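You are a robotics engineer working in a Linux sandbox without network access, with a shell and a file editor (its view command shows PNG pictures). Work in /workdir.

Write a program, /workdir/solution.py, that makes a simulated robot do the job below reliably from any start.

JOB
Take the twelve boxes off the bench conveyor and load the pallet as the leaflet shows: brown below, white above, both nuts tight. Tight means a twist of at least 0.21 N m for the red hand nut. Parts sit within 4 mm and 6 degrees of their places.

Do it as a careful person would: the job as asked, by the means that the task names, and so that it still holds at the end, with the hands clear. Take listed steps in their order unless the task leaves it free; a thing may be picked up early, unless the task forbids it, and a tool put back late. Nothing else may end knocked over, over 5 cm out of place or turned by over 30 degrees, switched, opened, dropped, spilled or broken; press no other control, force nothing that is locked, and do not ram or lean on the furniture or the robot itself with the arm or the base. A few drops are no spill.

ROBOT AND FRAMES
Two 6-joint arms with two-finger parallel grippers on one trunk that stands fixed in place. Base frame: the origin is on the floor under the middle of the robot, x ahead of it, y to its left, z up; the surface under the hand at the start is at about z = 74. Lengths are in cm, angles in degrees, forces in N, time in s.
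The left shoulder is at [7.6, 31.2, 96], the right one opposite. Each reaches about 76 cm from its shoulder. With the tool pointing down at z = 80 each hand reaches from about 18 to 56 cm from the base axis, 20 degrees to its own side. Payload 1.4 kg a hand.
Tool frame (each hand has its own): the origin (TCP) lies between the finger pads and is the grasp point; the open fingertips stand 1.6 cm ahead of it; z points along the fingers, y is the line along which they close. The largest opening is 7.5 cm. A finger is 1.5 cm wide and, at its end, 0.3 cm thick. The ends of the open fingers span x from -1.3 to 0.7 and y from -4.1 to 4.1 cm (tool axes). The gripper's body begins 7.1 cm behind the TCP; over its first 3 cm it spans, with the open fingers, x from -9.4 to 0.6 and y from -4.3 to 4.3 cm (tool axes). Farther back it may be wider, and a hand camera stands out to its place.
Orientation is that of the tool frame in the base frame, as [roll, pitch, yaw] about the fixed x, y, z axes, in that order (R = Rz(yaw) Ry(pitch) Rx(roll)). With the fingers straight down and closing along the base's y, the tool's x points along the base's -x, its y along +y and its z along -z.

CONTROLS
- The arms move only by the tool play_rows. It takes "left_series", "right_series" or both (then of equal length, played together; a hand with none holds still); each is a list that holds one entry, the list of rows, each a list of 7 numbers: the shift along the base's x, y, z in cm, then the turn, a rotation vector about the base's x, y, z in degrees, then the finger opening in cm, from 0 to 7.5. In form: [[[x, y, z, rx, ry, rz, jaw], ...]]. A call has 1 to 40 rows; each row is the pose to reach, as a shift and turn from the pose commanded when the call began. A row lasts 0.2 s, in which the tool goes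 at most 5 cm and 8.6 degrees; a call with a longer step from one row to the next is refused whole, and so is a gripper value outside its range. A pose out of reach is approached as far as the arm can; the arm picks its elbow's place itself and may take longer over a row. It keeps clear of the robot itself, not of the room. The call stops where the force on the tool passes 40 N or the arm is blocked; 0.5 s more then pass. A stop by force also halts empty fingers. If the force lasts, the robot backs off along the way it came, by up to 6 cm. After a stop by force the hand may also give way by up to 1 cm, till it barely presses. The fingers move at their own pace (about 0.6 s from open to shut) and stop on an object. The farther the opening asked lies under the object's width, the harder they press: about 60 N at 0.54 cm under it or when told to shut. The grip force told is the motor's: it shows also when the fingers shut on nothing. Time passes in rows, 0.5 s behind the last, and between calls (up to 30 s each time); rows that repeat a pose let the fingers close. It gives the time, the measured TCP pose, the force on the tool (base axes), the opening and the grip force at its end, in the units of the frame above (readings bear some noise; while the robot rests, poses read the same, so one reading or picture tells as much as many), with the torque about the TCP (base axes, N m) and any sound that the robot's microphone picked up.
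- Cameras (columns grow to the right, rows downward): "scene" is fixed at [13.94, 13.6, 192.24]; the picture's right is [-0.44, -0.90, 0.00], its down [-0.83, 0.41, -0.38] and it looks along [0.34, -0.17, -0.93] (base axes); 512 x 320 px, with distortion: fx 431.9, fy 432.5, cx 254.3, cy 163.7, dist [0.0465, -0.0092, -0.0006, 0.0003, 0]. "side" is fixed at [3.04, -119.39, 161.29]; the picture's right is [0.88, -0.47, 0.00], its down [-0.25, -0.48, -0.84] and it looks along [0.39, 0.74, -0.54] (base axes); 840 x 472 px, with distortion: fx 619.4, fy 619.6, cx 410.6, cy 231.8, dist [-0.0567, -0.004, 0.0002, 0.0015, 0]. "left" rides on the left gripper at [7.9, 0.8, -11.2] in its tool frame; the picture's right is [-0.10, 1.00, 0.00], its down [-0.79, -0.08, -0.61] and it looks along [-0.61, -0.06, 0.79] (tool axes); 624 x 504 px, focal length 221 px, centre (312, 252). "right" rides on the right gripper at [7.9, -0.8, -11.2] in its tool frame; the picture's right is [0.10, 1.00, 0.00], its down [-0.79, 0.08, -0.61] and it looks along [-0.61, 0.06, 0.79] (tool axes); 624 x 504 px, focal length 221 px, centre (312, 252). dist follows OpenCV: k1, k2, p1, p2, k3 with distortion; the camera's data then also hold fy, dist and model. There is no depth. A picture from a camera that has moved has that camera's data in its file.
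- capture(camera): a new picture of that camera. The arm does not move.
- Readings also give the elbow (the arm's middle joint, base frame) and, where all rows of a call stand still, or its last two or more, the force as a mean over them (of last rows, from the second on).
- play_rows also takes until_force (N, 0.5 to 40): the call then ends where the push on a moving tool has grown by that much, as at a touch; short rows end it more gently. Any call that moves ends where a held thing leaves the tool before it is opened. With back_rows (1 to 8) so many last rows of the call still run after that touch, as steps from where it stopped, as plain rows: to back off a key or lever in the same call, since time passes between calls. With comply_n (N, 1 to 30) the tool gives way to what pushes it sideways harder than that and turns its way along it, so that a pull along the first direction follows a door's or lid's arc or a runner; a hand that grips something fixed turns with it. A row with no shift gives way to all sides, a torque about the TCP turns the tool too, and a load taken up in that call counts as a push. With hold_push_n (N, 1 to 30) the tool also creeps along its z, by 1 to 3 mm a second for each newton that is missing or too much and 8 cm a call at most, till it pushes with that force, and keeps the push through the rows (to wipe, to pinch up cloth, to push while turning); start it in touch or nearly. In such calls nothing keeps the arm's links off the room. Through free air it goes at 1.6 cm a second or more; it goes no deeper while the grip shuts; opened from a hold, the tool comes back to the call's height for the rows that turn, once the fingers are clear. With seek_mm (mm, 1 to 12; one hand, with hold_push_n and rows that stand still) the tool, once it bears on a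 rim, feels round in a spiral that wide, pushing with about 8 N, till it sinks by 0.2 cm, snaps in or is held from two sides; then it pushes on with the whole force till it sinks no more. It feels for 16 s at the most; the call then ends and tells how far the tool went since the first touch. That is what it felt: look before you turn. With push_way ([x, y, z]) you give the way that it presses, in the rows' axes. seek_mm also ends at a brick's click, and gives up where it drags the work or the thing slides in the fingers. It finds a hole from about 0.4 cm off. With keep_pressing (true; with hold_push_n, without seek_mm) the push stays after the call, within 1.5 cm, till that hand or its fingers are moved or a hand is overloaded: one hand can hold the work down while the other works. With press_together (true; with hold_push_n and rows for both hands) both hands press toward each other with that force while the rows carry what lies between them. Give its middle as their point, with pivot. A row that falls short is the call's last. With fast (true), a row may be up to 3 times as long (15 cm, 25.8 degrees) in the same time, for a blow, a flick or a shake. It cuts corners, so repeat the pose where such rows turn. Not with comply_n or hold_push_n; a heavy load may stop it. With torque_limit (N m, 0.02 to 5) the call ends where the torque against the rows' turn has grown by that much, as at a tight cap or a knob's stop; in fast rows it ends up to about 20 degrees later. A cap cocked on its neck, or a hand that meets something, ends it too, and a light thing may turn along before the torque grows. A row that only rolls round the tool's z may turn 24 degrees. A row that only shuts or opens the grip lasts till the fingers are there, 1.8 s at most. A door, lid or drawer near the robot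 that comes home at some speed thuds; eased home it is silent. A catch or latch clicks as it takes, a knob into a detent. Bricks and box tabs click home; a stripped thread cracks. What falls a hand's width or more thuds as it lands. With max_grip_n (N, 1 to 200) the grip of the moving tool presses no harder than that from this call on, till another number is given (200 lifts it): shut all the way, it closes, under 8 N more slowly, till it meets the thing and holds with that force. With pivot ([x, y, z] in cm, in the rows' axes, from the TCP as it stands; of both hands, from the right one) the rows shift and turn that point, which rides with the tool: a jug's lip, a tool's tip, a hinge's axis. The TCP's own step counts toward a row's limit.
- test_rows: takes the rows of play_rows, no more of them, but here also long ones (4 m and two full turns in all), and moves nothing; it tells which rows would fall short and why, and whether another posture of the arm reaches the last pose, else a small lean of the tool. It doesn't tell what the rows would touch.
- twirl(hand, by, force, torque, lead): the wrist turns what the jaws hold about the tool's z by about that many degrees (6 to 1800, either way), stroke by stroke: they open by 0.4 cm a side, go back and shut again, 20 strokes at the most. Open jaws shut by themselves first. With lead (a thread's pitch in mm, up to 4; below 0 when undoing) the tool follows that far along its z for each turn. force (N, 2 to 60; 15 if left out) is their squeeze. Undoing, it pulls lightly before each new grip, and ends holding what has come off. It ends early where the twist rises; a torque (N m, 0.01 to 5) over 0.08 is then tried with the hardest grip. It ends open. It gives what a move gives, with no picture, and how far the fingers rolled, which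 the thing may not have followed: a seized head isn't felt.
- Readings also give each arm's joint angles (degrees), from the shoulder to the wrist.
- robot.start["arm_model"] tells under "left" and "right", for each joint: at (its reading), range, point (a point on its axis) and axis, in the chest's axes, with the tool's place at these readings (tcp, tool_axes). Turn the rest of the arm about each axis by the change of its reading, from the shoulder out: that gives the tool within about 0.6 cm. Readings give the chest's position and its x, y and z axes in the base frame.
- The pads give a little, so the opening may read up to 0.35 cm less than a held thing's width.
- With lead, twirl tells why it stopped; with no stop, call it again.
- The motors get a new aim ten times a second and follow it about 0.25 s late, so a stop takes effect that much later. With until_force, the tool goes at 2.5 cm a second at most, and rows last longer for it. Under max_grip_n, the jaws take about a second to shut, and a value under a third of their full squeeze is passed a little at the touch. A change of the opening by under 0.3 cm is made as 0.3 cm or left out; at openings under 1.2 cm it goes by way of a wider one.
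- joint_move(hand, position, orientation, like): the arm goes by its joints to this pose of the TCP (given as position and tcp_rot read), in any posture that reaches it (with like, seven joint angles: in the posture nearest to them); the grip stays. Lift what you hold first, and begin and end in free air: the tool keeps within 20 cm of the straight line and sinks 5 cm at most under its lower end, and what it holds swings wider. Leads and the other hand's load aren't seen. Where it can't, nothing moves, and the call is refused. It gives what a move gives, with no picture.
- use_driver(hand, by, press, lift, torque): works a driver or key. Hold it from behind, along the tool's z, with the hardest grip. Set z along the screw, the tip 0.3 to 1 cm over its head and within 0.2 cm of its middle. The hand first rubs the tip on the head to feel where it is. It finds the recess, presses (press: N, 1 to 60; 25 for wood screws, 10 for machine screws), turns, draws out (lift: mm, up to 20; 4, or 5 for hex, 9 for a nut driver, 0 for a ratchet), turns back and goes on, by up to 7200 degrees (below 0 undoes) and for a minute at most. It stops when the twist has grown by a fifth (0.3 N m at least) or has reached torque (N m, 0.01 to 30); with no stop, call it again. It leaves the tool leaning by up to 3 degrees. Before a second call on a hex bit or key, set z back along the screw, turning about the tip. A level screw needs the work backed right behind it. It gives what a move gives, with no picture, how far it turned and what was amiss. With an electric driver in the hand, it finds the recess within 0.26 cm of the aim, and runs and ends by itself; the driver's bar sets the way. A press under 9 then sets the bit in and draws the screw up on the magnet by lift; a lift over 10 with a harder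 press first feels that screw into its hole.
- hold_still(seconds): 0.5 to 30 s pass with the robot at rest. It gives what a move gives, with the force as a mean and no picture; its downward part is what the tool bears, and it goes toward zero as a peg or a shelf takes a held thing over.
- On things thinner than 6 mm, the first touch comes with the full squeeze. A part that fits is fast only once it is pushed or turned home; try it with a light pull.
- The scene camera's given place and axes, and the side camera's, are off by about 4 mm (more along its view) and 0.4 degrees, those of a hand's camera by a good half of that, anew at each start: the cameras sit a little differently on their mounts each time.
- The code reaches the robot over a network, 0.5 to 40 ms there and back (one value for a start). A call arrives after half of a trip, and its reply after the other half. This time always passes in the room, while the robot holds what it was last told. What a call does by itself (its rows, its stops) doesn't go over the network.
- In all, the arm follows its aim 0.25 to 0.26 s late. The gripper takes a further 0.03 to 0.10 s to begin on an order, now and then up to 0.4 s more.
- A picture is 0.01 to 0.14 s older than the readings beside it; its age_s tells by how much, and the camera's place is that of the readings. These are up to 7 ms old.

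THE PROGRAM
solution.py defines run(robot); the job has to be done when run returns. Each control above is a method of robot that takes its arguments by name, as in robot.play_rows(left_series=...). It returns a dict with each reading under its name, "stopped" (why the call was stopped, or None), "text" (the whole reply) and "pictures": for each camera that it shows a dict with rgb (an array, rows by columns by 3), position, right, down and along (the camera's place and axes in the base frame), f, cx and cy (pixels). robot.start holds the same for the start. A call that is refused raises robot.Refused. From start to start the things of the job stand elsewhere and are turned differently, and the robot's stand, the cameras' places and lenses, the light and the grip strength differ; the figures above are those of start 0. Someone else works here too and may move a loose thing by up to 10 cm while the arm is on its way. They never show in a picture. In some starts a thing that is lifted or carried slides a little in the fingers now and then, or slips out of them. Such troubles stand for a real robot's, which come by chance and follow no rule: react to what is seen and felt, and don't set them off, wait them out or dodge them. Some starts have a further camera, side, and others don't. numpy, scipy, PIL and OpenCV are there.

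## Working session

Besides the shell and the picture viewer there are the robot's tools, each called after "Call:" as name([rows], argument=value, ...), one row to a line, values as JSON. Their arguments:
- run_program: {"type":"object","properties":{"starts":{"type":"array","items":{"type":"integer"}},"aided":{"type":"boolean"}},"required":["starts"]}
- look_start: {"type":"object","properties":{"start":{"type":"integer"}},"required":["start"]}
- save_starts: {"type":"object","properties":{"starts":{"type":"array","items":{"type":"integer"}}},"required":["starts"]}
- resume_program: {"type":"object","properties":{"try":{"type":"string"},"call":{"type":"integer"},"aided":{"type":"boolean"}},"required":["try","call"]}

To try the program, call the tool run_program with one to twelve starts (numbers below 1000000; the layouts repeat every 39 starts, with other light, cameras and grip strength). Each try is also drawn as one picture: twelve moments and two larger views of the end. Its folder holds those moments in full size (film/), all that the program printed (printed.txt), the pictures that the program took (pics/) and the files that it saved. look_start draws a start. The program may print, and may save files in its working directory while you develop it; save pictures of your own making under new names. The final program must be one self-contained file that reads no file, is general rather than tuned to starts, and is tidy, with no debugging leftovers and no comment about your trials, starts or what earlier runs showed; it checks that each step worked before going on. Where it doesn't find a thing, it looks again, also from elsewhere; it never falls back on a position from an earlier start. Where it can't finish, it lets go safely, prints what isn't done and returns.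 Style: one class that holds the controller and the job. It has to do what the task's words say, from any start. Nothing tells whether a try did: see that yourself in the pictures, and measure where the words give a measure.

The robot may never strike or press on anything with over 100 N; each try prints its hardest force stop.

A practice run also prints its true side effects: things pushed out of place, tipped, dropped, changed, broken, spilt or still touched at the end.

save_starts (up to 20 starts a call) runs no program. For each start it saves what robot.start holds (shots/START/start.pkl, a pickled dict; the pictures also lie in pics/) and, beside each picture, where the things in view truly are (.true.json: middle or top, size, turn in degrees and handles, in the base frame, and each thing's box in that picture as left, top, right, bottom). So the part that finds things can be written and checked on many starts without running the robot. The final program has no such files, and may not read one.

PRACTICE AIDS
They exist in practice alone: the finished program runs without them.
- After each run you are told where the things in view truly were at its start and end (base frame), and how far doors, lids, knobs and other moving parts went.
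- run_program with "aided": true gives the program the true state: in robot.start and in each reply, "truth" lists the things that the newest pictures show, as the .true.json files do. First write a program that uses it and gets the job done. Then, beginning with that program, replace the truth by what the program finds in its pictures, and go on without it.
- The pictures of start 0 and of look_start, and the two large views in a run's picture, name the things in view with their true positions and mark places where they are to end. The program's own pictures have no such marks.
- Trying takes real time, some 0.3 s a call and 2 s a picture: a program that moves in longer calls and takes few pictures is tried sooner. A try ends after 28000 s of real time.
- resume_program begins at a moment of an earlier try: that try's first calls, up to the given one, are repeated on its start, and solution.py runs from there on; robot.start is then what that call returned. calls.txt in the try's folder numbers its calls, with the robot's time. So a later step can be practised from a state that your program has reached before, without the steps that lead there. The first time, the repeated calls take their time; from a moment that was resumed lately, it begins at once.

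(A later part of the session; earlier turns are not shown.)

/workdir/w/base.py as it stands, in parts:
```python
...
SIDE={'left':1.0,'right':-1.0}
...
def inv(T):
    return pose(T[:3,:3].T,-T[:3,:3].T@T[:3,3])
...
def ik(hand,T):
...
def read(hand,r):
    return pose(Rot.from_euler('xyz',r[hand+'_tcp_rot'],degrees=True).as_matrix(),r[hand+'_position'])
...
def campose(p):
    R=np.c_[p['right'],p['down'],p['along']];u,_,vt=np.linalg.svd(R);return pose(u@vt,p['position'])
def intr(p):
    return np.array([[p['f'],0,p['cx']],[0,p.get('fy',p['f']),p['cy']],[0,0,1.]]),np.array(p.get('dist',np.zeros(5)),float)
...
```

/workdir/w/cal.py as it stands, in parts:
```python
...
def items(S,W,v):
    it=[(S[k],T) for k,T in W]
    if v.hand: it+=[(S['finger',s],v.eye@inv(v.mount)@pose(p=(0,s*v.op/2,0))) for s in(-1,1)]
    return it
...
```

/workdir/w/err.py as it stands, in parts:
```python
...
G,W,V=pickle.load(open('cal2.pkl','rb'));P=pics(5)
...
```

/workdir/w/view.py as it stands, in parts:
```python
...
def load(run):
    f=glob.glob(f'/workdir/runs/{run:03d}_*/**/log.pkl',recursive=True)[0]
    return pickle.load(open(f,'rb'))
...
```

```bash
cd /workdir && cat w/vis.py && ls w runs
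```

```text
from base import *
from types import SimpleNamespace as NS
PAINTS={'void':(110,110,105),'wood':(160,118,76),'black':(52,52,55),'green':(55,135,80),'blue':(52,90,160),'yellow':(205,165,25),'red':(200,35,45),
 'brass':(190,150,70),'bore':(25,18,12),'brown':(180,132,82),'brown tape':(165,108,42),'white':(200,200,195),'white tape':(183,187,195),'steel':(95,88,82),'thread':(170,168,160),
 'belt':(135,135,137),'alloy':(140,142,148),'motor':(35,42,70),'card':(170,168,160),'grip':(42,42,42),'hole':(110,80,55)}
NAMES=list(PAINTS);COLOURS=np.array([PAINTS[n] for n in NAMES],np.float32)
def loft(lower,upper,paint):
    lower,upper=np.array(lower,float),np.array(upper,float);n=len(lower)
    return [(upper,paint),(lower[::-1],paint)]+[(np.array([lower[i],lower[(i+1)%n],upper[(i+1)%n],upper[i]]),paint) for i in range(n)]
def rect(x,y,a,b,z): return np.array([[x-a/2,y-b/2,z],[x+a/2,y-b/2,z],[x+a/2,y+b/2,z],[x-a/2,y+b/2,z]])
def ring(x,y,r,z,n=12):
    t=np.arange(n)*2*np.pi/n;r=r*2/(1+np.cos(np.pi/n));return np.c_[x+r*np.cos(t),y+r*np.sin(t),np.full(n,z)]
def block(x,y,a,b,z0,z1,paint): return loft(rect(x,y,a,b,z0),rect(x,y,a,b,z1),paint)
def rod(x,y,r,z0,z1,paint,n=12): return loft(ring(x,y,r,z0,n),ring(x,y,r,z1,n),paint)
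def fence(x,y,a,b,wall,z0,z1,paint,c,d):
    A,B=a+2*wall,b+2*wall
    loops=[rect(x,y,A,B,z0),rect(x,y,A,B,z1),rect(x,y,a+2*c,b+2*c,z1),rect(x,y,a,b,z1-d),rect(x,y,a,b,z0)]
    return [f for lo,hi in zip(loops,loops[1:]) for f in loft(lo,hi,paint)[2:]]
def shape(faces):
    normals=np.array([np.cross(v,np.roll(v,-1,0)).sum(0) for v,_ in faces]);normals/=np.linalg.norm(normals,axis=1)[:,None]
    offsets=np.array([v.mean(0)@n for (v,_),n in zip(faces,normals)])
    keys={};surface=[keys.setdefault((p,*np.round(n,2)+0.,round(d,2)+0.),len(keys)) for (_,p),n,d in zip(faces,normals,offsets)]
    return NS(points=np.vstack([v for v,_ in faces]),first=np.cumsum([0]+[len(v) for v,_ in faces]),normals=normals,offsets=offsets,surface=surface,
              paints=np.array([NAMES.index(k[0]) for k in keys]),facing=np.array([k[1:4] for k in keys]))
G0=dict(deck_l=28.4,deck_w=16.0,run_h=1.4,deck_h=2.0,run_w=2.8,run_l=16.4,so_x=13.0,so_y=6.8,so_in=1.8,so_wall=.3,so_h=1.4,po_x=6.1,po_y=5.6,po_l=10.4,po_w=4.0,po_wall=.3,po_h=.4,rod_y=5.6,rod_r=.4,rod_h=15.55,thr=1.6,
 pl_l=23.4,pl_w=16.0,pl_t=.4,pp_x=6.1,pp_y=5.6,pp_l=10.4,pp_w=4.0,pp_wall=.3,pp_h=.4,ph_l=5.6,ph_w=1.2,ph_h=3.6,pl_hy=5.6,pl_hr=.55,
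 lid_l=28.4,lid_w=16.0,lid_t=.4,lh_l=6.4,lh_w=1.2,lh_h=3.4,lid_hy=5.6,lid_hr=.55,nut_r=1.6,nut_h=1.6,nut_b=.6,nut_i=.38,
 rk_l=21.6,rk_w=3.2,rk_t=.5,rk_in=1.9,rk_wall=.3,rk_h=1.9,post_w=1.6,post_h=11.3,box_l=10,box_w=3.6,box_h=5.4,tape=1.4,tape_d=1.8,
 cv_l=43.2,cv_w=27.2,cv_in=24.4,cv_h=5.4,stop_x=-20.2,stop_h=7,div_h=6)
def shapes(g):
    g=NS(**g);S={}
    f=block(0,0,g.deck_l,g.deck_w,g.run_h,g.deck_h,'black')
    for i in(-1,0,1): f+=block(i*(g.deck_l-g.run_w)/2,0,g.run_w,g.run_l,0,g.run_h,'black')
    for i in(-1,1):
        for j in(-1,0,1): f+=fence(i*g.po_x,j*g.po_y,g.po_l,g.po_w,g.po_wall,g.deck_h,g.deck_h+g.po_h,'black',g.po_c,g.po_d)
        for j in(-1,1): f+=fence(i*g.so_x,j*g.so_y,g.so_in,g.so_in,g.so_wall,g.deck_h,g.deck_h+g.so_h,'black',g.so_c,g.so_d)
        f+=rod(0,i*g.rod_y,g.rod_r,g.deck_h,g.rod_h-g.thr,'steel',8)+rod(0,i*g.rod_y,g.rod_r,g.rod_h-g.thr,g.rod_h,'thread',8)
    S['pallet']=f
    f=block(0,0,g.pl_l,g.pl_w,0,g.pl_t,'green')+block(0,0,g.ph_w,g.ph_l,g.pl_t,g.ph_h,'green')
    for i in(-1,1):
        for j in(-1,0,1): f+=fence(i*g.pp_x,j*g.pp_y,g.pp_l,g.pp_w,g.pp_wall,g.pl_t,g.pl_t+g.pp_h,'green',g.pp_c,g.pp_d)
        f.append((ring(0,i*g.pl_hy,g.pl_hr,g.pl_t+.01),'hole'))
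    S['plate']=f
    S['lid']=block(0,0,g.lid_l,g.lid_w,0,g.lid_t,'blue')+block(0,0,g.lh_l,g.lh_w,g.lid_t,g.lh_h,'blue')+[(ring(0,i*g.lid_hy,g.lid_hr,g.lid_t+.01),'hole') for i in(-1,1)]
    S['nut']=rod(0,0,g.nut_r,0,g.nut_h,'red',16)+[(ring(0,0,g.nut_b,g.nut_h+.01),'brass'),(ring(0,0,g.nut_i,g.nut_h+.02),'bore')]
    S['rack']=block(0,0,g.rk_w,g.rk_l,0,g.rk_t,'black')+[x for i in range(4) for x in fence(0,(i-1.5)*5.2,g.rk_in,g.rk_in,g.rk_wall,g.rk_t,g.rk_h,'black',g.rk_c,g.rk_d)]
    S['post']=block(0,0,g.post_w,g.post_w,0,g.post_h,'yellow')
    for c in('brown','white'):
        t=block(0,0,g.box_l+.02,g.tape,g.box_h-g.tape_d,g.box_h+.01,c+' tape')
        S[c]=block(0,0,g.box_l,g.box_w,0,g.box_h,c)+[t[0],t[3],t[5]]
    f=block(0,0,g.cv_l-1,g.cv_in,1,5,'belt')+block(g.stop_x,0,.3,g.cv_w,5,g.stop_h,'alloy')+block(0,0,40,.3,5,g.div_h,'steel')
    for i in(-1,1): f+=block(0,i*(g.cv_w+g.cv_in)/4,g.cv_l,(g.cv_w-g.cv_in)/2,.5,g.cv_h,'alloy')
    S['conveyor']=f+block(25.2,10.6,6.6,6.4,0,7,'alloy')+block(25,0,5,15,1,6,'motor')
    S['bench']=[(rect(0,0,63,115,0),'wood')]
    S['leaflet']=[(np.array([[0,21,0],[0,-21,0],[14.8,-21,26.3],[14.8,21,26.3]],float),'card')]
    for s in(-1,1):
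        lv=[rect((a+.75)/2,s*t/2,.75-a,t,z) for z,a,t in((-7.1,-6.4,2.4),(-5.6,-5.4,2.3),(-1.0,-2.45,.55),(1.5,-.8,.25))]
        S['finger',s]=[x for a,b in zip(lv,lv[1:]) for x in loft(a,b,'grip')]
    return {k:shape(v) for k,v in S.items()}
def view_of(p):
    K,D=intr(p);K[:2,2]-=.5;rgb=np.asarray(p['rgb'],np.uint8)
    if D.any(): rgb=cv2.undistort(rgb,K,D)
    return NS(K=K,rgb=rgb.astype(np.float32),eye=campose(p))
def render(view,items,S=2):
    H,W=S*np.array(view.rgb.shape[:2]);f=S*np.diag(view.K)[:2];c=S*view.K[:2,2]+(S-1)/2
    ids=np.zeros((H,W),np.int16);near=np.zeros((H,W),np.float32)
    X,Y=np.arange(W,dtype=np.float32),np.arange(H,dtype=np.float32)[:,None]
    paints,owner,up,edges=[0],[-1],[1.],[]
    for k,(sh,T) in enumerate(items):
        M=inv(view.eye)@T;pts=sh.points@M[:3,:3].T+M[:3,3];N=sh.normals@M[:3,:3].T;D=sh.offsets+N@M[:3,3]
        base=len(paints);paints+=list(sh.paints);owner+=[k]*len(sh.paints);up+=list(sh.facing@T[2,:3])
        for i in np.flatnonzero(D<-1e-3):
            v=pts[sh.first[i]:sh.first[i+1]]
            if v[:,2].min()<1:
                out=[]
                for a,b in zip(v,np.roll(v,-1,0)):
                    if a[2]>=1: out.append(a)
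                    if (a[2]>=1)!=(b[2]>=1): out.append(a+(b-a)*(1-a[2])/(b[2]-a[2]))
                if len(out)<3: continue
                v=np.array(out)
            uv=v[:,:2]/v[:,2:]*f+c
            x0,y0=np.maximum(np.ceil(uv.min(0)),0).astype(int);x1,y1=np.minimum(np.ceil(uv.max(0)),(W,H)).astype(int)
            if x0>=x1 or y0>=y1: continue
            nxt=np.arange(1,len(v)+1)%len(v);d=uv[nxt]-uv;y=Y[y0:y1];x=X[x0:x1]
            cross=(uv[:,0]+(y-uv[:,1])*(d[:,0]/np.where(d[:,1]==0,1,d[:,1]))).astype(np.float32)
            a,b,e=(N[i]/D[i]).tolist()
            w=(x-float(c[0]))*float(a/f[0])+((y-float(c[1]))*float(b/f[1])+e)
            m=(x>=cross[:,d[:,1]>0].max(1)[:,None])&(x<cross[:,d[:,1]<0].min(1)[:,None])&(w>near[y0:y1,x0:x1])
            np.copyto(near[y0:y1,x0:x1],w,where=m);ids[y0:y1,x0:x1][m]=base+sh.surface[i]
            edges.append(np.hstack([v,v[nxt],np.tile([base+sh.surface[i],i],(len(v),1))]))
    return NS(ids=ids,near=near,S=S,paints=np.array(paints),owner=np.array(owner),up=np.array(up),edges=np.vstack(edges))
def at(scene,field,uv):
    H,W=field.shape;ij=np.rint(uv*scene.S+(scene.S-1)/2).astype(int)
    return field[np.clip(ij[...,1],0,H-1),np.clip(ij[...,0],0,W-1)]
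def edge_points(view,scene,gap=4.):
    H,W=view.rgb.shape[:2];f=np.diag(view.K)[:2];c=view.K[:2,2];E=scene.edges
    a,b=E[:,:2]/E[:,2:3]*f+c,E[:,3:5]/E[:,5:6]*f+c;L=np.linalg.norm(b-a,axis=1)
    n=np.where(L>1,np.clip(L//gap,1,600),0).astype(int);i=np.repeat(np.arange(len(E)),n)
    t=(np.arange(len(i))-np.repeat(np.cumsum(n)-n,n)+.5)/n[i]
    uv=a[i]+(b-a)[i]*t[:,None];w=(1-t)/E[i,2]+t/E[i,5];d=(b-a)[i]/L[i,None];nr=np.c_[-d[:,1],d[:,0]];s=E[i,6].astype(int)
    o=at(scene,scene.ids,uv+.5*nr)
    keep=(uv>3).all(1)&(uv<(W-4,H-4)).all(1)&(at(scene,scene.ids,uv-.5*nr)==s)&(o!=s)&(at(scene,scene.near,uv+.5*nr)<w*1.02)
    k=np.flatnonzero(keep)
    key=np.c_[uv[k]//(gap*.75),np.minimum(s,o)[k],np.maximum(s,o)[k]];k=k[np.unique(key,axis=0,return_index=True)[1]]
    return NS(uv=uv[k],n=nr[k],X=np.c_[(uv[k]-c)/f,np.ones(len(k))]/w[k,None],inner=s[k],outer=o[k],face=E[i[k],7].astype(int),span=np.minimum(L[i[k]],gap),owner=scene.owner[s[k]])
def select(e,m): return NS(**{k:v[m] for k,v in vars(e).items()})
OPP=np.array([[.58,.58,.58],[1.4,-1.4,0],[.8,.8,-1.6]],np.float32)
def paint(view,scene,learn):
    S=scene.S;col=COLOURS[scene.paints]*(.62+.38*np.clip(scene.up,0,1))[:,None].astype(np.float32)
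    ids=scene.ids[::S,::S];k=np.ones((3,3),np.uint8)
    pure=(cv2.erode(scene.ids,k)==cv2.dilate(scene.ids,k))[::S,::S]
    m=(pure&(ids>0))[::3,::3]
    col*=np.median(view.rgb[::3,::3][m]/col[ids[::3,::3][m]],axis=0)
    if learn:
        i=ids[pure];n=np.bincount(i,minlength=len(col))[:,None];px=view.rgb[pure]
        col=((np.stack([np.bincount(i,px[:,c],len(col)) for c in range(3)],1)+4*col)/(n+4)).astype(np.float32)
    return cv2.GaussianBlur(cv2.resize(col[scene.ids],None,fx=1/S,fy=1/S,interpolation=cv2.INTER_AREA),(0,0),.6)
def profiles(img,e,R):
    d=np.arange(-R-.5,R+1)[None,:,None]*e.n[:,None]+e.uv[:,None];t=(np.c_[e.n[:,1],-e.n[:,0]]*e.span[:,None]/3)[:,None]
    p=sum(cv2.remap(img,(d+k*t).astype(np.float32),None,cv2.INTER_LINEAR,borderMode=cv2.BORDER_REPLICATE) for k in(-1,0,1))/3
    return np.diff(p,axis=1)@OPP.T
def match(view,drawn,e,R,C=4):
    win=np.array([.35,.85,1,.85,.35],np.float32)
    t=profiles(drawn,e,2);r=np.lib.stride_tricks.sliding_window_view(profiles(view.rgb,e,R+3),5,axis=1)
    tn=np.sqrt(np.einsum('nkc,k->n',t*t,win))[:,None]+1e-3
    c=np.einsum('ndck,nkc->nd',r,t*win[:,None])/tn
    q=c/np.sqrt(np.einsum('ndck,k->nd',r*r,win)+9+(.3*tn)**2)
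    a,b,d=c[:,:-2],c[:,1:-1],c[:,2:]
    q=np.where((b>a)&(b>=d)&(tn>2),q[:,1:-1]*np.minimum(1,(3*tn+5)/np.maximum(b,1))**.5,0)
    pos=np.arange(-R,R+1)+np.clip((a-d)/(2*np.minimum(a-2*b+d,-1e-6)),-.5,.5)
    o=np.argsort(-q,axis=1)[:,:C]
    e.shift=np.take_along_axis(pos,o,1);e.good=np.clip((np.take_along_axis(q,o,1)-.45)/.45,0,1)**2;e.contrast=tn[:,0]
    return e
def field(img,eps=6.,s=1.):
    g=cv2.GaussianBlur(img,(0,0),s)@OPP.T
    G=np.concatenate([cv2.Sobel(g,-1,1,0,scale=1/8),cv2.Sobel(g,-1,0,1,scale=1/8)],2)
    return G/np.sqrt((G*G).sum(2,keepdims=True)+eps**2)
def coarse(view,drawn,mask,R=32,rolls=(-6,-4,-2,0,2,4,6)):
    half=lambda a:cv2.resize(a,None,fx=.5,fy=.5,interpolation=cv2.INTER_AREA)
    r=R//2;F=np.pad(field(half(view.rgb))*half(view.valid.astype(np.float32))[...,None],((r,r),(r,r),(0,0)));best=(-1,)
    for a in rolls:
        M=cv2.getRotationMatrix2D(tuple(view.K[:2,2]/2),a,1);w=lambda i:cv2.warpAffine(half(i),M,half(i).shape[1::-1],borderMode=cv2.BORDER_REPLICATE)
        T=field(w(drawn))*w(mask.astype(np.float32))[...,None]
        c=sum(cv2.matchTemplate(np.ascontiguousarray(F[...,k:k+3]),np.ascontiguousarray(T[...,k:k+3]),cv2.TM_CCORR) for k in(0,3))
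        y,x=np.unravel_index(c.argmax(),c.shape)
        if c.max()/(T*T).sum()>best[0]:
            M=cv2.getRotationMatrix2D(tuple(view.K[:2,2]),a,1);M[:,2]+=2*(x-r),2*(y-r);best=(c.max()/(T*T).sum(),M)
    return best
def pull(view,e):
    "gradient of each point's shift along its normal with respect to its place in the world"
    f=np.diag(view.K)[:2];g=e.n*f/e.X[:,2:];g=np.c_[g,-(g*e.X[:,:2]).sum(1)/e.X[:,2]]
    return g@view.eye[:3,:3].T,e.X@view.eye[:3,:3].T+view.eye[:3,3]
def twist_rows(g,X,c): return np.c_[g,np.radians(np.cross(X-c,g))]
def nudge(T,d): return pose(rv(d[3:])@T[:3,:3],T[:3,3]+d[:3])
def soft(e,pred,s):
    p=e.good*np.exp(-.5*((e.shift-pred[:,None])/s)**2);t=p.sum(1)
    return (p*e.shift).sum(1)/(t+1e-9),t/(t+.25)
def overlay(view,e,w=None,k=2,gamma=.6):
    im=(255*(cv2.resize(view.rgb,None,fx=k,fy=k,interpolation=cv2.INTER_CUBIC).clip(0,255)/255)**gamma).astype(np.uint8)
    for i,p in enumerate(e.uv):
        cv2.circle(im,tuple(np.rint((p*k+(k-1)/2)*16).astype(int).tolist()),14,(0,255,0) if w is None or w[i]>.4 else (255,0,255),-1,cv2.LINE_AA,4)
    return im
runs:
003_start0
004_start0
005_start6
006_start6
007_start0
007_start23
008_start0
008_start15
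008_start22
008_start23

w:
a.png
b.png
base.py
c.png
cal.py
cal0.pkl
cal1.pkl
cal2.pkl
cal2.py
cal3.py
e1.py
e2.py
e3.py
err.py
kin0.py
t1.py
t2.py
view.py
vis.py
```

View /workdir/start0/pics/000_side.png

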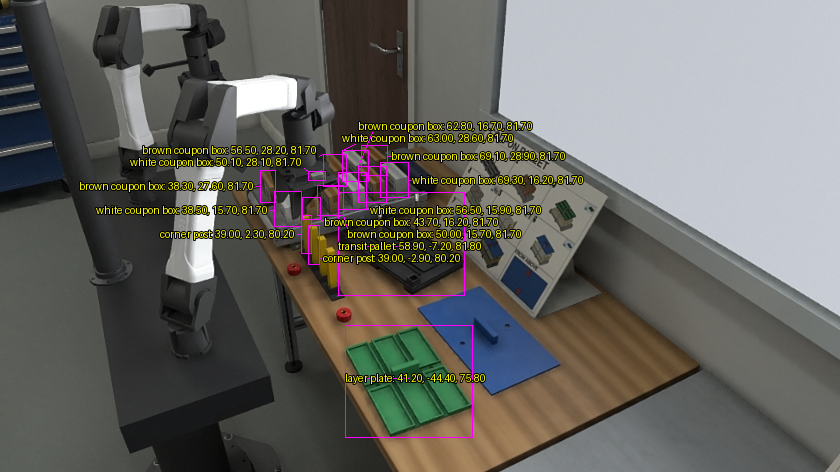

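```bash
cd /workdir && cat w/cal.py w/err.py w/e3.py w/view.py; python -c "
import pickle,numpy as np
d=pickle.load(open('w/cal2.pkl','rb'));G=d[0] if not isinstance(d,dict) else d['G']
print({k:round(float(v),2) for k,v in G.items()})"
```

```text
from vis import *;from view import *
np.set_printoptions(precision=2,suppress=True,linewidth=200)
def flat(x,y,z,yaw=0): return pose(rv([0,0,yaw]),(x,y,z))
def world6():
    P=pics(5);W=[]
    for t in P[-2]['truth']:
        k={'tra':'pallet','bro':'brown','whi':'white','lay':'plate'}.get(t['name'][:3])
        if k: W.append([k,flat(*t['centre'][:2],t['foot_top_z'][0],t['yaw'])])
    W+=[['post',flat(24,7.3-5.2*i,74.5)] for i in range(4)]+[['rack',flat(24,-.5,74)],['conveyor',flat(38.3,27,74)],['bench',flat(47.7,-6.5,74)],['leaflet',flat(58.6,-16.4,74)]]
    p=P[-2]['pic'];hsv=cv2.cvtColor(p['rgb'],cv2.COLOR_RGB2HSV).astype(int)
    n,l,st,ce=cv2.connectedComponentsWithStats((((hsv[...,0]<5)|(hsv[...,0]>170))&(hsv[...,1]>150)).astype(np.uint8))
    for i in np.argsort(-st[:,4])[1:3]: W.append(['nut',flat(*onplane(p,ce[i]+.5,75)[:2],74)])
    n,l,st,ce=cv2.connectedComponentsWithStats(((abs(hsv[...,0]-112)<10)&(hsv[...,1]>100)).astype(np.uint8))
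    i=np.argsort(-st[:,4])[1];pts=np.array([onplane(p,u[::-1]+.5,74.4)[:2] for u in np.argwhere(l==i)],np.float32);c,s,a=cv2.minAreaRect(pts)
    W.append(['lid',flat(*c,74,a+90*(s[0]<s[1]))]);return W
def items(S,W,v):
    it=[(S[k],T) for k,T in W]
    if v.hand: it+=[(S['finger',s],v.eye@inv(v.mount)@pose(p=(0,s*v.op/2,0))) for s in(-1,1)]
    return it
def mk(e):
    v=view_of(e['pic']);v.hand=e['cam'] if e['cam'] in SIDE else None;v.given=v.eye.copy()
    if v.hand:
        v.rgb=v.rgb[:330];v.read=read(v.hand,e['reply']);v.mount=inv(v.read)@v.eye;v.op=e['reply'][v.hand+'_opening'];v.q=joints(v.hand,e['reply'])
    return v
def look(S,W,v,R,learn,skip=('bench','leaflet')):
    sc=render(v,items(S,W,v));e=edge_points(v,sc)
    v.valid=cv2.dilate((sc.owner[sc.ids[::2,::2]]>=len(W)).astype(np.uint8),np.ones((13,13)))==0
    if v.hand: v.valid[312:,130:490]=False
    use=np.array([k not in skip for k,_ in W]+[False]*3)
    ij=np.rint(e.uv).astype(int);e=select(e,use[e.owner]&v.valid[ij[:,1],ij[:,0]])
    dr=paint(v,sc,learn);e=match(v,dr,e,R);return sc,dr,select(e,e.contrast>3)
def fitcam(S,W,v,first=True):
    L=np.diag(1/np.array([1.5]*3+[4]*3)**2);sk=('bench','leaflet','conveyor')
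    if first:
      for R in (32,12):
        sc,dr,e=look(S,W,v,2,False,sk);m=np.zeros(v.rgb.shape[:2],np.uint8);ij=np.rint(e.uv).astype(int);m[ij[:,1],ij[:,0]]=1
        s,M=coarse(v,dr,cv2.dilate(m,np.ones((9,9)))*v.valid,R)
        g,X=pull(v,e);J=-twist_rows(g,X,v.eye[:3,3]);r=((e.uv@M[:,:2].T+M[:,2]-e.uv)*e.n).sum(1)
        v.eye=nudge(v.eye,np.linalg.solve(J.T@J/len(r)*1+L,J.T@r/len(r)*1))
    for R,learn,sig in ((12,0,(6,4,3)),(8,0,(4,3,2)),(5,0,(2,1.5,1)),(3,1,(1,.7))) if first else ((3,1,(1,.7)),):
        sc,dr,e=look(S,W,v,R,learn,sk);g,X=pull(v,e);J=-twist_rows(g,X,v.eye[:3,3]);d=np.zeros(6)
        for s in sig:
            for _ in range(4):
                r,w=soft(e,J@d,s);w2=w/s**2/5;d=np.linalg.solve(J.T@(J*w2[:,None])+L,J.T@(w2*r))
        v.eye=nudge(v.eye,d)
    return e,w
if __name__=='__main__':
    W=world6();S=shapes(G0);V=[];ims=[]
    for i,p in enumerate(pics(5)):
        if i in(1,2,3,4): continue
        v=mk(p);v.i=i;t=time.time();e,w=fitcam(S,W,v);V.append(v)
        print(i,len(w),round((w>.4).mean(),2),v.eye[:3,3]-v.given[:3,3],rvec(v.eye[:3,:3]@v.given[:3,:3].T),round(time.time()-t,1))
        if i in(11,17,19,31):ims.append(overlay(v,e,w,1.5))
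    sheet(ims,2);pickle.dump((G0,W,V),open('cal0.pkl','wb'))
from cal import *
G,W,V=pickle.load(open('cal2.pkl','rb'));P=pics(5)
def jac(h,q,M):
    A=fk(h,q)@M;J=[]
    for i in range(6):
        B=fk(h,q+np.eye(6)[i]*.01)@M;J.append(np.r_[B[:3,3]-A[:3,3],rvec(B[:3,:3]@A[:3,:3].T)]/.01)
    return np.array(J).T
def skew(v): return np.cross(np.eye(3),v)
for h in SIDE:
  for use in (('base','off','mount'),('base','off','mount','grav'),('base','off','mount','grav','tilt'),('base','off','mount','grav','gain'),('base','off','mount','grav','lash'),('base','off','mount','grav','lag')):
    A=[];b=[];Ms=[]
    for v in V:
        if v.hand!=h: continue
        T=v.eye@inv(v.mount);d=np.r_[T[:3,3]-v.read[:3,3],rvec(T[:3,:3]@v.read[:3,:3].T)];J=jac(h,v.q,np.eye(4));R=T[:3,:3]
        Jc=jac(h,v.q,pose(p=(-4.4,0,-14)));tau=Jc[2]*57.3/30
        lag=ik(h,P[v.i]['cmd'][h])-v.q;prev=joints(h,P[v.i-1]['reply'])
        C=dict(base=np.eye(6)[:,:3],off=J,mount=np.block([[R,np.radians(-skew(T[:3,3]-v.eye[:3,3])@R)],[0*R,R]]),grav=(J*tau)[:,1:4],tilt=np.vstack([np.radians(-skew(T[:3,3]-[6,30*SIDE[h],92])),np.eye(3)])[:,:2],gain=J*(v.q-[0,20,90,60,0,0])/100,lash=J*np.tanh((v.q-prev)/1),lag=J*lag)
        SD=dict(base=[3]*3,off=[4]*6,mount=[.25]*6,grav=[1]*3,tilt=[1]*2,gain=[2]*6,lash=[.5]*6,lag=[.5]*6)
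        A.append(np.hstack([C[u] for u in use]));b.append(d)
    sd=np.concatenate([SD[u] for u in use]);A=np.array(A);b=np.array(b);w=1/np.array([.07]*3+[.15]*3)
    Aw=(A*w[:,None]).reshape(-1,len(sd));x=np.linalg.solve(Aw.T@Aw+np.diag(1/sd**2),Aw.T@(b*w).ravel())
    print(h,use[3:],(b-A@x).std(0));print('    ',x)
def run(robot):
    P=Probe(robot);h='right';t0=time.time();print('wall',round(t0%10000))
    T=tool((30,-30,97),0,10)
    P.last=robot.joint_move(hand=h,position=[float(x) for x in T[:3,3]],orientation=[float(x) for x in Rot.from_matrix(T[:3,:3]).as_euler('xyz',degrees=True)]);P.cmd[h]=T;print(P.err(h))
    for T in (tool((48,-30,95),80,25,50),tool((36,-45,88),-20,5)):
        P.jgo(h,T);q=ik(h,T)
        for d in (-1.5,0,1.5,1.5,1.7,1.4,1.1,.8,.6,.4,.2,0,.3,.6,.9,1.1,1.3):
            P.play(h,[fk(h,q+d)]*1)
        for s in (1,-1):
            P.play(h,[fk(h,q+s*1.2)])
            P.play(h,[fk(h,q+s*d) for d in (-1,.8,-.65,.5,-.4,.3,-.2,.1,0)])
    t=robot.start['truth'][0];M=pose(rv([0,0,(t['yaw']+180)%180-90]),(*t['centre'][:2],74))
    G=M@tool((-6.6,-12.95,4.3),0,15);up=lambda T,z:pose(T[:3,:3],T[:3,3]+[0,0,z])
    P.jgo(h,up(G,8),jaw=5.5);P.snap(h);P.go(h,G,step=1.5);P.snap(h);P.go(h,jaw=0,hold=2);print(P.err(h))
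    for k in (1,2,4,6,8):
        P.go(h,pose(G[:3,:3],G[:3,3]+[-k,0,0]),step=.7);print(P.err(h),P.last['right_torque'])
    P.snap(h);P.go(h,read(h,P.last));P.go(h,jaw=5,hold=2);P.go(h,up(P.cmd[h],8));P.save();print('wall',round(time.time()%10000))
import pickle,cv2,numpy as np,glob
def load(run):
    f=glob.glob(f'/workdir/runs/{run:03d}_*/**/log.pkl',recursive=True)[0]
    return pickle.load(open(f,'rb'))
def pics(run): return [e for e in load(run) if e['kind']=='pic']
def sheet(ims,cols,name='a',labels=None):
    h=max(i.shape[0] for i in ims);w=max(i.shape[1] for i in ims);rows=-(-len(ims)//cols)
    S=np.zeros((rows*h,cols*w,3),np.uint8)
    for k,i in enumerate(ims):
        i=np.ascontiguousarray(i).copy()
        if labels: cv2.putText(i,str(labels[k]),(3,14),0,.5,(255,255,0),1)
        S[k//cols*h:k//cols*h+i.shape[0],k%cols*w:k%cols*w+i.shape[1]]=i
    cv2.imwrite(f'/workdir/w/{name}.png',S[...,::-1])
def zoom(im,box,k,gamma=1):
    x0,y0,x1,y1=box;c=cv2.resize(im[y0:y1,x0:x1],None,fx=k,fy=k,interpolation=cv2.INTER_CUBIC)
    return (255*(c/255.)**gamma).astype(np.uint8)
{'deck_l': 28.48, 'deck_w': 16.49, 'run_h': 1.51, 'deck_h': 2.06, 'run_w': 2.82, 'run_l': 16.26, 'so_x': 12.99, 'so_y': 6.64, 'so_in': 1.73, 'so_wall': 0.27, 'so_h': 1.62, 'po_x': 6.2, 'po_y': 5.64, 'po_l': 10.38, 'po_w': 3.95, 'po_wall': 0.37, 'po_h': 0.56, 'rod_y': 5.64, 'rod_r': 0.37, 'rod_h': 15.55, 'thr': 2.07, 'pl_l': 23.59, 'pl_w': 16.12, 'pl_t': 0.3, 'pp_x': 6.2, 'pp_y': 5.63, 'pp_l': 10.36, 'pp_w': 3.92, 'pp_wall': 0.4, 'pp_h': 0.58, 'ph_l': 5.51, 'ph_w': 1.09, 'ph_h': 3.41, 'pl_hy': 5.63, 'pl_hr': 0.56, 'lid_l': 28.56, 'lid_w': 16.51, 'lid_t': 0.33, 'lh_l': 7.09, 'lh_w': 1.21, 'lh_h': 2.6, 'lid_hy': 5.62, 'lid_hr': 0.53, 'nut_r': 1.56, 'nut_h': 1.56, 'nut_b': 0.59, 'nut_i': 0.47, 'rk_l':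 21.72, 'rk_w': 3.21, 'rk_t': 0.37, 'rk_in': 1.7, 'rk_wall': 0.45, 'rk_h': 2.14, 'post_w': 1.6, 'post_h': 11.3, 'box_l': 10.0, 'box_w': 3.6, 'box_h': 5.4, 'tape': 1.41, 'tape_d': 2.07, 'cv_l': 43.51, 'cv_w': 27.2, 'cv_in': 24.34, 'cv_h': 5.21, 'stop_x': -19.98, 'stop_h': 7.41, 'div_h': 6.44, 'po_c': 0.21, 'po_d': 0.19, 'pp_c': 0.23, 'pp_d': 0.22, 'so_c': 0.11, 'so_d': 0.12, 'rk_c': 0.1, 'rk_d': 0.13}
```

View /workdir/start0/pics/000_scene.png

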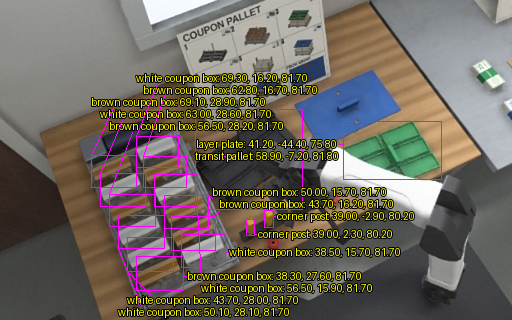

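```bash
cd /workdir/w && cat > fr.py <<'E'
from base import *
np.set_printoptions(precision=2,suppress=True,linewidth=200)
for s in (0,23):
    L=pickle.load(open(f'../runs/008_start{s}/log.pkl','rb'));M=[e for e in L if e['kind']=='move']
    h='right'
    for k in (0,22):
        q0=ik(h,M[k]['cmd']);print('start',s,'q',q0)
        for e in M[k:k+22]:
            q=ik(h,read(h,e['reply']));c=ik(h,e['cmd'])
            print(e['reply']['time'],round((c-q0)[0],2),'pos',q-q0,'err',q-c)
E
python fr.py
```

```text
start 0 q [ -1.99  19.61  88.87  55.5   19.45 -79.23]
4.3 0.0 pos [ 0.08 -0.52  0.42  0.24 -0.16 -0.01] err [ 0.08 -0.52  0.42  0.24 -0.16 -0.01]
5.0 -1.5 pos [-1.58 -1.06 -1.04 -1.41 -1.09 -1.5 ] err [-0.08  0.44  0.46  0.09  0.41  0.  ]
5.7 0.0 pos [-0.2  -0.44  0.14 -0.4  -0.18 -0.26] err [-0.2  -0.44  0.14 -0.4  -0.18 -0.26]
6.4 1.5 pos [1.23 1.33 1.55 1.19 1.45 1.2 ] err [-0.27 -0.17  0.05 -0.31 -0.05 -0.3 ]
7.2 1.5 pos [1.29 1.44 1.45 1.39 1.38 1.16] err [-0.21 -0.06 -0.05 -0.11 -0.12 -0.34]
7.9 1.7 pos [1.46 1.56 1.75 1.44 1.53 1.35] err [-0.24 -0.14  0.05 -0.26 -0.17 -0.35]
8.6 1.4 pos [1.36 1.47 1.72 1.27 1.37 1.44] err [-0.04  0.07  0.32 -0.13 -0.03  0.04]
9.3 1.1 pos [1.35 1.37 1.22 1.15 0.97 1.28] err [ 0.25  0.27  0.12  0.05 -0.13  0.18]
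10.0 0.8 pos [0.98 1.09 1.24 0.82 0.95 0.87] err [0.18 0.29 0.44 0.02 0.15 0.07]
10.8 0.6 pos [0.92 0.99 0.46 1.03 0.68 0.74] err [ 0.32  0.39 -0.14  0.43  0.08  0.14]
11.5 0.4 pos [0.59 0.88 0.08 1.   0.57 0.41] err [ 0.19  0.48 -0.32  0.6   0.17  0.01]
12.2 0.2 pos [ 0.36  0.51 -0.04  0.49  0.19  0.22] err [ 0.16  0.31 -0.24  0.29 -0.01  0.02]
12.9 0.0 pos [ 0.2   0.38 -0.01  0.47  0.22  0.02] err [ 0.2   0.38 -0.01  0.47  0.22  0.02]
13.6 0.3 pos [0.36 0.34 0.18 0.27 0.3  0.11] err [ 0.06  0.04 -0.12 -0.03 -0.   -0.19]
14.4 0.6 pos [0.46 0.42 0.43 0.45 0.43 0.23] err [-0.14 -0.18 -0.17 -0.15 -0.17 -0.37]
15.1 0.9 pos [0.62 0.44 0.82 0.82 0.77 0.53] err [-0.28 -0.46 -0.08 -0.08 -0.13 -0.37]
15.8 1.1 pos [0.92 0.72 0.96 0.91 0.99 0.85] err [-0.18 -0.38 -0.14 -0.19 -0.11 -0.25]
16.5 1.3 pos [1.15 1.1  1.23 1.41 1.01 1.  ] err [-0.15 -0.2  -0.07  0.11 -0.29 -0.3 ]
17.2 1.2 pos [1.04 1.05 1.12 1.52 1.02 0.92] err [-0.16 -0.15 -0.08  0.32 -0.18 -0.28]
19.6 0.0 pos [-0.06 -0.06 -0.29  0.34 -0.1   0.12] err [-0.06 -0.06 -0.29  0.34 -0.1   0.12]
20.3 -1.2 pos [-1.14 -0.79 -0.92 -1.06 -0.91 -0.89] err [0.06 0.41 0.28 0.14 0.29 0.31]
22.6 0.0 pos [-0.    0.03 -0.17  0.14 -0.15 -0.13] err [-0.    0.03 -0.17  0.14 -0.15 -0.13]
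start 0 q [-26.04  22.12 100.46  52.45   0.53  -6.02]
26.3 0.0 pos [ 0.05 -0.24  0.09  0.07  0.23 -0.25] err [ 0.05 -0.24  0.09  0.07  0.23 -0.25]
27.1 -1.5 pos [-1.29 -1.09 -1.04 -1.58 -1.38 -1.53] err [ 0.21  0.41  0.46 -0.08  0.12 -0.03]
27.8 -0.0 pos [-0.31 -0.5   0.25 -0.36 -0.11 -0.31] err [-0.31 -0.5   0.25 -0.36 -0.11 -0.31]
28.6 1.5 pos [1.41 0.93 1.99 1.   1.37 1.18] err [-0.09 -0.57  0.49 -0.5  -0.13 -0.32]
29.3 1.5 pos [1.4  1.15 1.94 1.24 1.44 1.18] err [-0.1  -0.35  0.44 -0.26 -0.06 -0.32]
30.0 1.7 pos [1.46 1.34 2.   1.43 1.8  1.24] err [-0.24 -0.36  0.3  -0.27  0.1  -0.46]
30.8 1.4 pos [1.25 1.24 1.79 1.59 1.31 1.32] err [-0.15 -0.16  0.39  0.19 -0.09 -0.08]
31.5 1.1 pos [1.22 1.23 1.44 1.25 1.27 1.2 ] err [0.12 0.13 0.34 0.15 0.17 0.1 ]
32.2 0.8 pos [0.94 1.16 1.24 1.01 1.02 1.02] err [0.14 0.36 0.44 0.21 0.22 0.22]
32.9 0.6 pos [0.91 1.09 0.79 0.69 0.79 1.09] err [0.31 0.49 0.19 0.09 0.19 0.49]
33.6 0.4 pos [0.41 0.69 0.42 0.56 0.79 0.69] err [0.01 0.29 0.02 0.16 0.39 0.29]
34.4 0.2 pos [0.3  0.41 0.37 0.47 0.35 0.29] err [0.1  0.21 0.17 0.27 0.15 0.09]
35.1 -0.0 pos [-0.06  0.07  0.11  0.26  0.34  0.14] err [-0.06  0.07  0.11  0.26  0.34  0.14]
35.8 0.3 pos [0.22 0.08 0.35 0.4  0.29 0.31] err [-0.08 -0.22  0.05  0.1  -0.01  0.01]
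36.5 0.6 pos [0.33 0.37 0.6  0.59 0.52 0.32] err [-0.27 -0.23 -0.   -0.01 -0.08 -0.28]
37.2 0.9 pos [0.76 0.64 0.94 0.7  0.73 0.74] err [-0.14 -0.26  0.04 -0.2  -0.17 -0.16]
38.0 1.1 pos [0.94 0.78 1.24 0.88 1.06 0.92] err [-0.16 -0.32  0.14 -0.22 -0.04 -0.18]
38.7 1.3 pos [1.34 0.97 1.49 1.14 1.   1.12] err [ 0.04 -0.33  0.19 -0.16 -0.3  -0.18]
39.4 1.2 pos [1.3  1.03 1.28 1.29 1.1  1.07] err [ 0.1  -0.17  0.08  0.09 -0.1  -0.13]
41.9 -0.0 pos [ 0.13 -0.11 -0.2   0.31 -0.    0.03] err [ 0.13 -0.11 -0.2   0.31 -0.    0.03]
42.6 -1.2 pos [-0.95 -0.79 -1.41 -0.55 -1.08 -1.01] err [ 0.25  0.41 -0.21  0.65  0.12  0.19]
45.0 -0.0 pos [ 0.04  0.25 -0.34  0.29 -0.02  0.04] err [ 0.04  0.25 -0.34  0.29 -0.02  0.04]
start 23 q [ -1.99  19.61  88.87  55.5   19.45 -79.23]
4.1 0.0 pos [-0.11 -0.38  0.57  0.05 -0.21  0.23] err [-0.11 -0.38  0.57  0.05 -0.21  0.23]
4.8 -1.5 pos [-1.66 -1.49 -0.56 -1.24 -1.39 -1.85] err [-0.16  0.01  0.94  0.26  0.11 -0.35]
5.5 0.0 pos [-0.33 -0.71  0.33 -0.16 -0.29 -0.19] err [-0.33 -0.71  0.33 -0.16 -0.29 -0.19]
6.2 1.5 pos [0.93 1.15 1.75 1.34 1.39 1.04] err [-0.57 -0.35  0.25 -0.16 -0.11 -0.46]
7.0 1.5 pos [1.16 1.14 1.85 1.26 1.29 1.04] err [-0.34 -0.36  0.35 -0.24 -0.21 -0.46]
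7.7 1.7 pos [1.49 1.13 2.08 1.47 1.3  1.38] err [-0.21 -0.57  0.38 -0.23 -0.4  -0.32]
8.4 1.4 pos [1.39 1.31 1.67 1.52 1.28 1.35] err [-0.01 -0.09  0.27  0.12 -0.12 -0.05]
9.2 1.1 pos [1.23 1.31 1.18 1.41 1.14 1.03] err [ 0.13  0.21  0.08  0.31  0.04 -0.07]
9.9 0.8 pos [0.87 1.23 0.84 1.31 1.11 0.71] err [ 0.07  0.43  0.04  0.51  0.31 -0.09]
10.6 0.6 pos [0.69 0.97 0.43 0.92 0.67 0.67] err [ 0.09  0.37 -0.17  0.32  0.07  0.07]
11.4 0.4 pos [0.36 0.88 0.19 0.97 0.79 0.4 ] err [-0.04  0.48 -0.21  0.57  0.39 -0.  ]
12.1 0.2 pos [0.28 0.67 0.23 0.46 0.64 0.27] err [0.08 0.47 0.03 0.26 0.44 0.07]
12.8 0.0 pos [ 0.18  0.4  -0.05  0.37  0.08  0.1 ] err [ 0.18  0.4  -0.05  0.37  0.08  0.1 ]
13.6 0.3 pos [0.31 0.38 0.15 0.36 0.09 0.17] err [ 0.01  0.08 -0.15  0.06 -0.21 -0.13]
14.3 0.6 pos [0.63 0.31 0.31 0.55 0.18 0.39] err [ 0.03 -0.29 -0.29 -0.05 -0.42 -0.21]
15.0 0.9 pos [0.78 0.35 0.86 0.88 0.73 0.77] err [-0.12 -0.55 -0.04 -0.02 -0.17 -0.13]
15.8 1.1 pos [1.01 0.73 1.15 1.34 0.85 0.95] err [-0.09 -0.37  0.05  0.24 -0.25 -0.15]
16.5 1.3 pos [1.35 1.07 1.22 1.26 0.83 1.33] err [ 0.05 -0.23 -0.08 -0.04 -0.47  0.03]
17.4 1.2 pos [1.3  1.18 1.45 1.11 1.08 1.25] err [ 0.1  -0.02  0.25 -0.09 -0.12  0.05]
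19.8 0.0 pos [ 0.03  0.39 -0.28 -0.09  0.15 -0.04] err [ 0.03  0.39 -0.28 -0.09  0.15 -0.04]
20.5 -1.2 pos [-0.95 -0.23 -1.49 -0.97 -1.37 -0.76] err [ 0.25  0.97 -0.29  0.23 -0.17  0.44]
22.8 0.0 pos [-0.04 -0.03 -0.25  0.43 -0.03 -0.11] err [-0.04 -0.03 -0.25  0.43 -0.03 -0.11]
start 23 q [-26.04  22.12 100.46  52.45   0.53  -6.02]
26.6 0.0 pos [ 0.08 -0.17 -0.01  0.09  0.14 -0.32] err [ 0.08 -0.17 -0.01  0.09  0.14 -0.32]
27.3 -1.5 pos [-1.4  -1.13 -0.98 -1.58 -1.24 -1.14] err [ 0.1   0.37  0.52 -0.08  0.26  0.36]
28.0 -0.0 pos [-0.23 -0.55 -0.12  0.04 -0.22 -0.12] err [-0.23 -0.55 -0.12  0.04 -0.22 -0.12]
28.7 1.5 pos [1.48 1.15 1.36 1.58 1.15 1.56] err [-0.02 -0.35 -0.14  0.08 -0.35  0.06]
29.5 1.5 pos [1.51 1.23 1.25 1.73 1.24 1.49] err [ 0.01 -0.27 -0.25  0.23 -0.26 -0.01]
30.2 1.7 pos [1.46 1.7  1.52 1.82 1.58 1.43] err [-0.24  0.   -0.18  0.12 -0.12 -0.27]
30.9 1.4 pos [1.45 1.65 1.2  1.78 1.51 1.43] err [ 0.05  0.25 -0.2   0.38  0.11  0.03]
31.7 1.1 pos [1.32 1.73 0.46 1.82 1.26 1.29] err [ 0.22  0.63 -0.64  0.72  0.16  0.19]
32.4 0.8 pos [1.06 1.38 0.53 1.18 0.94 1.24] err [ 0.26  0.58 -0.27  0.38  0.14  0.44]
33.1 0.6 pos [0.81 1.26 0.38 1.05 0.88 0.99] err [ 0.21  0.66 -0.22  0.45  0.28  0.39]
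33.9 0.4 pos [0.54 0.87 0.36 0.45 0.88 0.83] err [ 0.14  0.47 -0.04  0.05  0.48  0.43]
34.6 0.2 pos [0.38 0.47 0.29 0.38 0.36 0.37] err [0.18 0.27 0.09 0.18 0.16 0.17]
35.3 -0.0 pos [0.25 0.3  0.29 0.13 0.2  0.34] err [0.25 0.3  0.29 0.13 0.2  0.34]
36.0 0.3 pos [0.28 0.24 0.45 0.04 0.3  0.27] err [-0.02 -0.06  0.15 -0.26  0.   -0.03]
36.8 0.6 pos [0.32 0.34 0.46 0.65 0.52 0.41] err [-0.28 -0.26 -0.14  0.05 -0.08 -0.19]
37.5 0.9 pos [0.8  0.47 0.81 0.9  0.74 0.68] err [-0.1  -0.43 -0.09 -0.   -0.16 -0.22]
38.2 1.1 pos [0.94 0.94 0.8  1.16 0.87 0.82] err [-0.16 -0.16 -0.3   0.06 -0.23 -0.28]
39.0 1.3 pos [1.09 1.12 0.9  1.38 1.02 0.87] err [-0.21 -0.18 -0.4   0.08 -0.28 -0.43]
39.7 1.2 pos [1.06 1.18 0.86 1.36 1.02 0.83] err [-0.14 -0.02 -0.34  0.16 -0.18 -0.37]
42.0 -0.0 pos [-0.14  0.19  0.01  0.01  0.08 -0.04] err [-0.14  0.19  0.01  0.01  0.08 -0.04]
42.8 -1.2 pos [-0.97 -0.9  -0.93 -1.   -0.98 -0.93] err [0.23 0.3  0.27 0.2  0.22 0.27]
45.1 -0.0 pos [ 0.18  0.54 -0.56  0.42 -0.05  0.08] err [ 0.18  0.54 -0.56  0.42 -0.05  0.08]
```

```bash
cd /workdir && python - <<'E'
import json,glob,numpy as np
for s in range(39):
    T={}
    for f in glob.glob(f'shots/{s}/pics/000_*.true.json'):
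        for t in json.load(open(f))['things']:
            T[(t['name'],tuple(np.round(t.get('centre',t.get('top')),0)))]=t
    b=[t for t in T.values() if 'box' in t['name']];p=[t for t in T.values() if 'pallet' in t['name']];pl=[t for t in T.values() if 'plate' in t['name']]
    bx=np.array([t['centre'] for t in b])
    print(s,'box x %.0f..%.0f y %.0f..%.0f'%(bx[:,0].min(),bx[:,0].max(),bx[:,1].min(),bx[:,1].max()),'pal',[(t['centre'][:2],t['yaw']) for t in p],'plate',[(t['centre'][:2],t['yaw']) for t in pl])
E
```

```text
0 box x 38..69 y 16..29 pal [([58.9, -7.2], -77.0)] plate [([41.2, -44.4], -93.0)]
1 box x 27..59 y 0..14 pal [([48.5, -24.5], -90.0)] plate [([31.8, -58.6], -88.0)]
2 box x 37..70 y 10..23 pal [([59.5, -15.4], -91.0)] plate [([41.4, -46.3], -92.0)]
3 box x 37..70 y 16..29 pal [([56.0, -7.8], 112.0)] plate [([43.4, -42.9], -92.0)]
4 box x 23..54 y 11..24 pal [([45.4, -15.4], -85.0)] plate [([28.0, -50.1], -87.0)]
5 box x 27..60 y 10..24 pal [([47.8, -13.4], -81.0)] plate [([31.8, -46.7], -84.0)]
6 box x 22..54 y 20..34 pal [([46.3, -6.1], -90.0)] plate [([27.4, -40.2], -91.0)]
7 box x 37..69 y 10..24 pal [([58.2, -15.0], -102.0)] plate [([42.3, -47.2], -89.0)]
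8 box x 27..61 y 15..29 pal [([49.8, -12.2], -74.0)] plate [([32.4, -42.7], -91.0)]
9 box x 27..60 y 5..18 pal [([45.0, -18.4], -78.0)] plate [([32.4, -54.3], -93.0)]
10 box x 32..66 y 9..23 pal [([53.6, -15.4], -85.0)] plate [([36.8, -45.9], -93.0)]
11 box x 32..65 y 20..33 pal [([56.7, -4.6], -88.0)] plate [([35.3, -34.3], -88.0)]
12 box x 32..65 y 15..29 pal [([54.1, -8.1], -85.0)] plate [([36.4, -43.6], -86.0)]
13 box x 37..69 y 10..23 pal [([59.6, -13.7], -99.0)] plate [([41.5, -49.1], -77.0)]
14 box x 38..69 y 16..29 pal [([56.7, -9.7], -91.0)] plate [([42.5, -39.8], -89.0)]
15 box x 32..64 y 20..34 pal [([53.5, -4.5], -90.0)] plate [([36.6, -34.8], -96.0)]
16 box x 32..64 y 5..20 pal [([56.4, -20.2], -84.0)] plate [([36.7, -48.3], -88.0)]
17 box x 32..65 y 16..29 pal [([54.8, -9.0], -92.0)] plate [([35.7, -44.8], -96.0)]
18 box x 27..59 y 5..19 pal [([53.2, -18.8], -90.0)] plate [([31.6, -49.6], -94.0)]
19 box x 37..70 y 5..19 pal [([61.2, -20.3], -86.0)] plate [([43.3, -52.4], -79.0)]
20 box x 22..55 y 16..28 pal [([44.7, -8.3], -93.0)] plate [([25.5, -41.3], 92.0)]
21 box x 37..70 y 6..18 pal [([52.9, -17.8], 90.0)] plate [([41.0, -59.3], 92.0)]
22 box x 27..59 y 16..29 pal [([50.3, -10.2], -86.0)] plate [([32.9, -43.0], -87.0)]
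23 box x 32..64 y 0..14 pal [([53.3, -23.0], -77.0)] plate [([37.1, -56.2], -87.0)]
24 box x 27..60 y 5..19 pal [([50.6, -17.0], -101.0)] plate [([32.0, -52.5], -95.0)]
25 box x 27..60 y 15..29 pal [([52.3, -10.4], -91.0)] plate [([30.9, -42.5], -91.0)]
26 box x 37..69 y 20..33 pal [([61.5, -5.9], -89.0)] plate [([41.6, -42.9], -97.0)]
27 box x 22..55 y 16..29 pal [([44.5, -9.5], -74.0)] plate [([26.8, -46.3], -88.0)]
28 box x 27..60 y 5..19 pal [([47.5, -19.3], -93.0)] plate [([31.5, -58.7], -84.0)]
29 box x 32..64 y 11..24 pal [([51.7, -15.6], -91.0)] plate [([36.8, -44.3], -84.0)]
30 box x 32..65 y 0..13 pal [([54.1, -24.1], -86.0)] plate [([37.4, -58.6], -82.0)]
31 box x 27..60 y 5..18 pal [([50.0, -19.4], -100.0)] plate [([31.5, -51.1], -87.0)]
32 box x 27..60 y 11..24 pal [([50.0, -13.6], -81.0)] plate [([30.8, -49.1], -93.0)]
33 box x 32..64 y 0..13 pal [([56.2, -25.0], -84.0)] plate [([38.0, -56.5], -90.0)]
34 box x 32..64 y 10..23 pal [([55.1, -15.1], -97.0)] plate [([35.1, -45.1], -90.0)]
35 box x 32..65 y 5..18 pal [([55.0, -19.4], -91.0)] plate [([36.5, -48.7], -91.0)]
36 box x 22..54 y 1..14 pal [([42.9, -23.5], -81.0)] plate [([25.3, -52.8], -91.0)]
37 box x 32..64 y 11..23 pal [([52.0, -11.3], -87.0)] plate [([36.0, -46.3], -87.0)]
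38 box x 37..69 y 6..18 pal [([58.7, -17.5], -83.0)] plate [([42.4, -58.0], 86.0)]
```

```bash
cd /workdir/w && df -h /workdir | tail -1; du -sh ../runs ../shots; python - <<'E'
from view import *
from base import *
ims=[]
for s in range(39):
    d=pickle.load(open(f'../shots/{s}/start.pkl','rb'))
    if 'side' not in d['pictures']: continue
    p=d['pictures']['side']
    for h in SIDE:
        T=read(h,d);C=campose(p);M=inv(C)@T;X=M@[-2,0,-12,1];K,D=intr(p)
        uv=cv2.projectPoints(X[None,:3],np.zeros(3),np.zeros(3),K,D)[0].ravel()
        e=(inv(T)@C)[:3,3];r=int(22*K[0,0]/X[2])
        if r<uv[0]<840-r and r<uv[1]<472-r: ims.append((r,s,h,np.round(e/np.linalg.norm(e),2),uv))
ims.sort(key=lambda a:-a[0])
for i in ims[:14]:print(i)
E
```

```text
/dev/vda        252G  2.1G   80G   3% /
161M	../runs
198M	../shots
(143, 26, 'left', array([-0.34,  0.45, -0.82]), array([586.78823257, 310.11682399]))
(139, 14, 'right', array([ 0.12, -0.66, -0.74]), array([260.06445001, 186.3415701 ]))
(138, 27, 'right', array([ 0.36, -0.67, -0.64]), array([432.43371458, 170.65043579]))
(137, 38, 'right', array([-0.01, -0.36, -0.93]), array([327.16423615, 329.51276627]))
(136, 25, 'left', array([ 0.21,  0.79, -0.58]), array([379.68800508, 191.62792862]))
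(119, 7, 'right', array([ 0.06, -0.81, -0.58]), array([308.87457342, 137.83906855]))
(113, 36, 'right', array([ 0.22, -0.76, -0.6 ]), array([383.00624871, 147.60197001]))
(111, 3, 'right', array([ 0.16, -0.85, -0.51]), array([288.02942686, 152.92269375]))
(110, 0, 'right', array([ 0.22, -0.84, -0.5 ]), array([290.36545435, 147.9732378 ]))
(109, 19, 'right', array([ 0.19, -0.77, -0.61]), array([302.62216508, 162.42830928]))
(109, 31, 'right', array([ 0.32, -0.81, -0.5 ]), array([377.375655  , 147.56417801]))
(100, 23, 'right', array([ 0.31,  0.58, -0.75]), array([484.94365455, 131.62891673]))
(100, 33, 'right', array([-0.21,  0.74, -0.63]), array([430.51635126, 126.43621986]))
(97, 21, 'right', array([ 0.2 ,  0.65, -0.74]), array([475.76659828, 119.65645115]))
```

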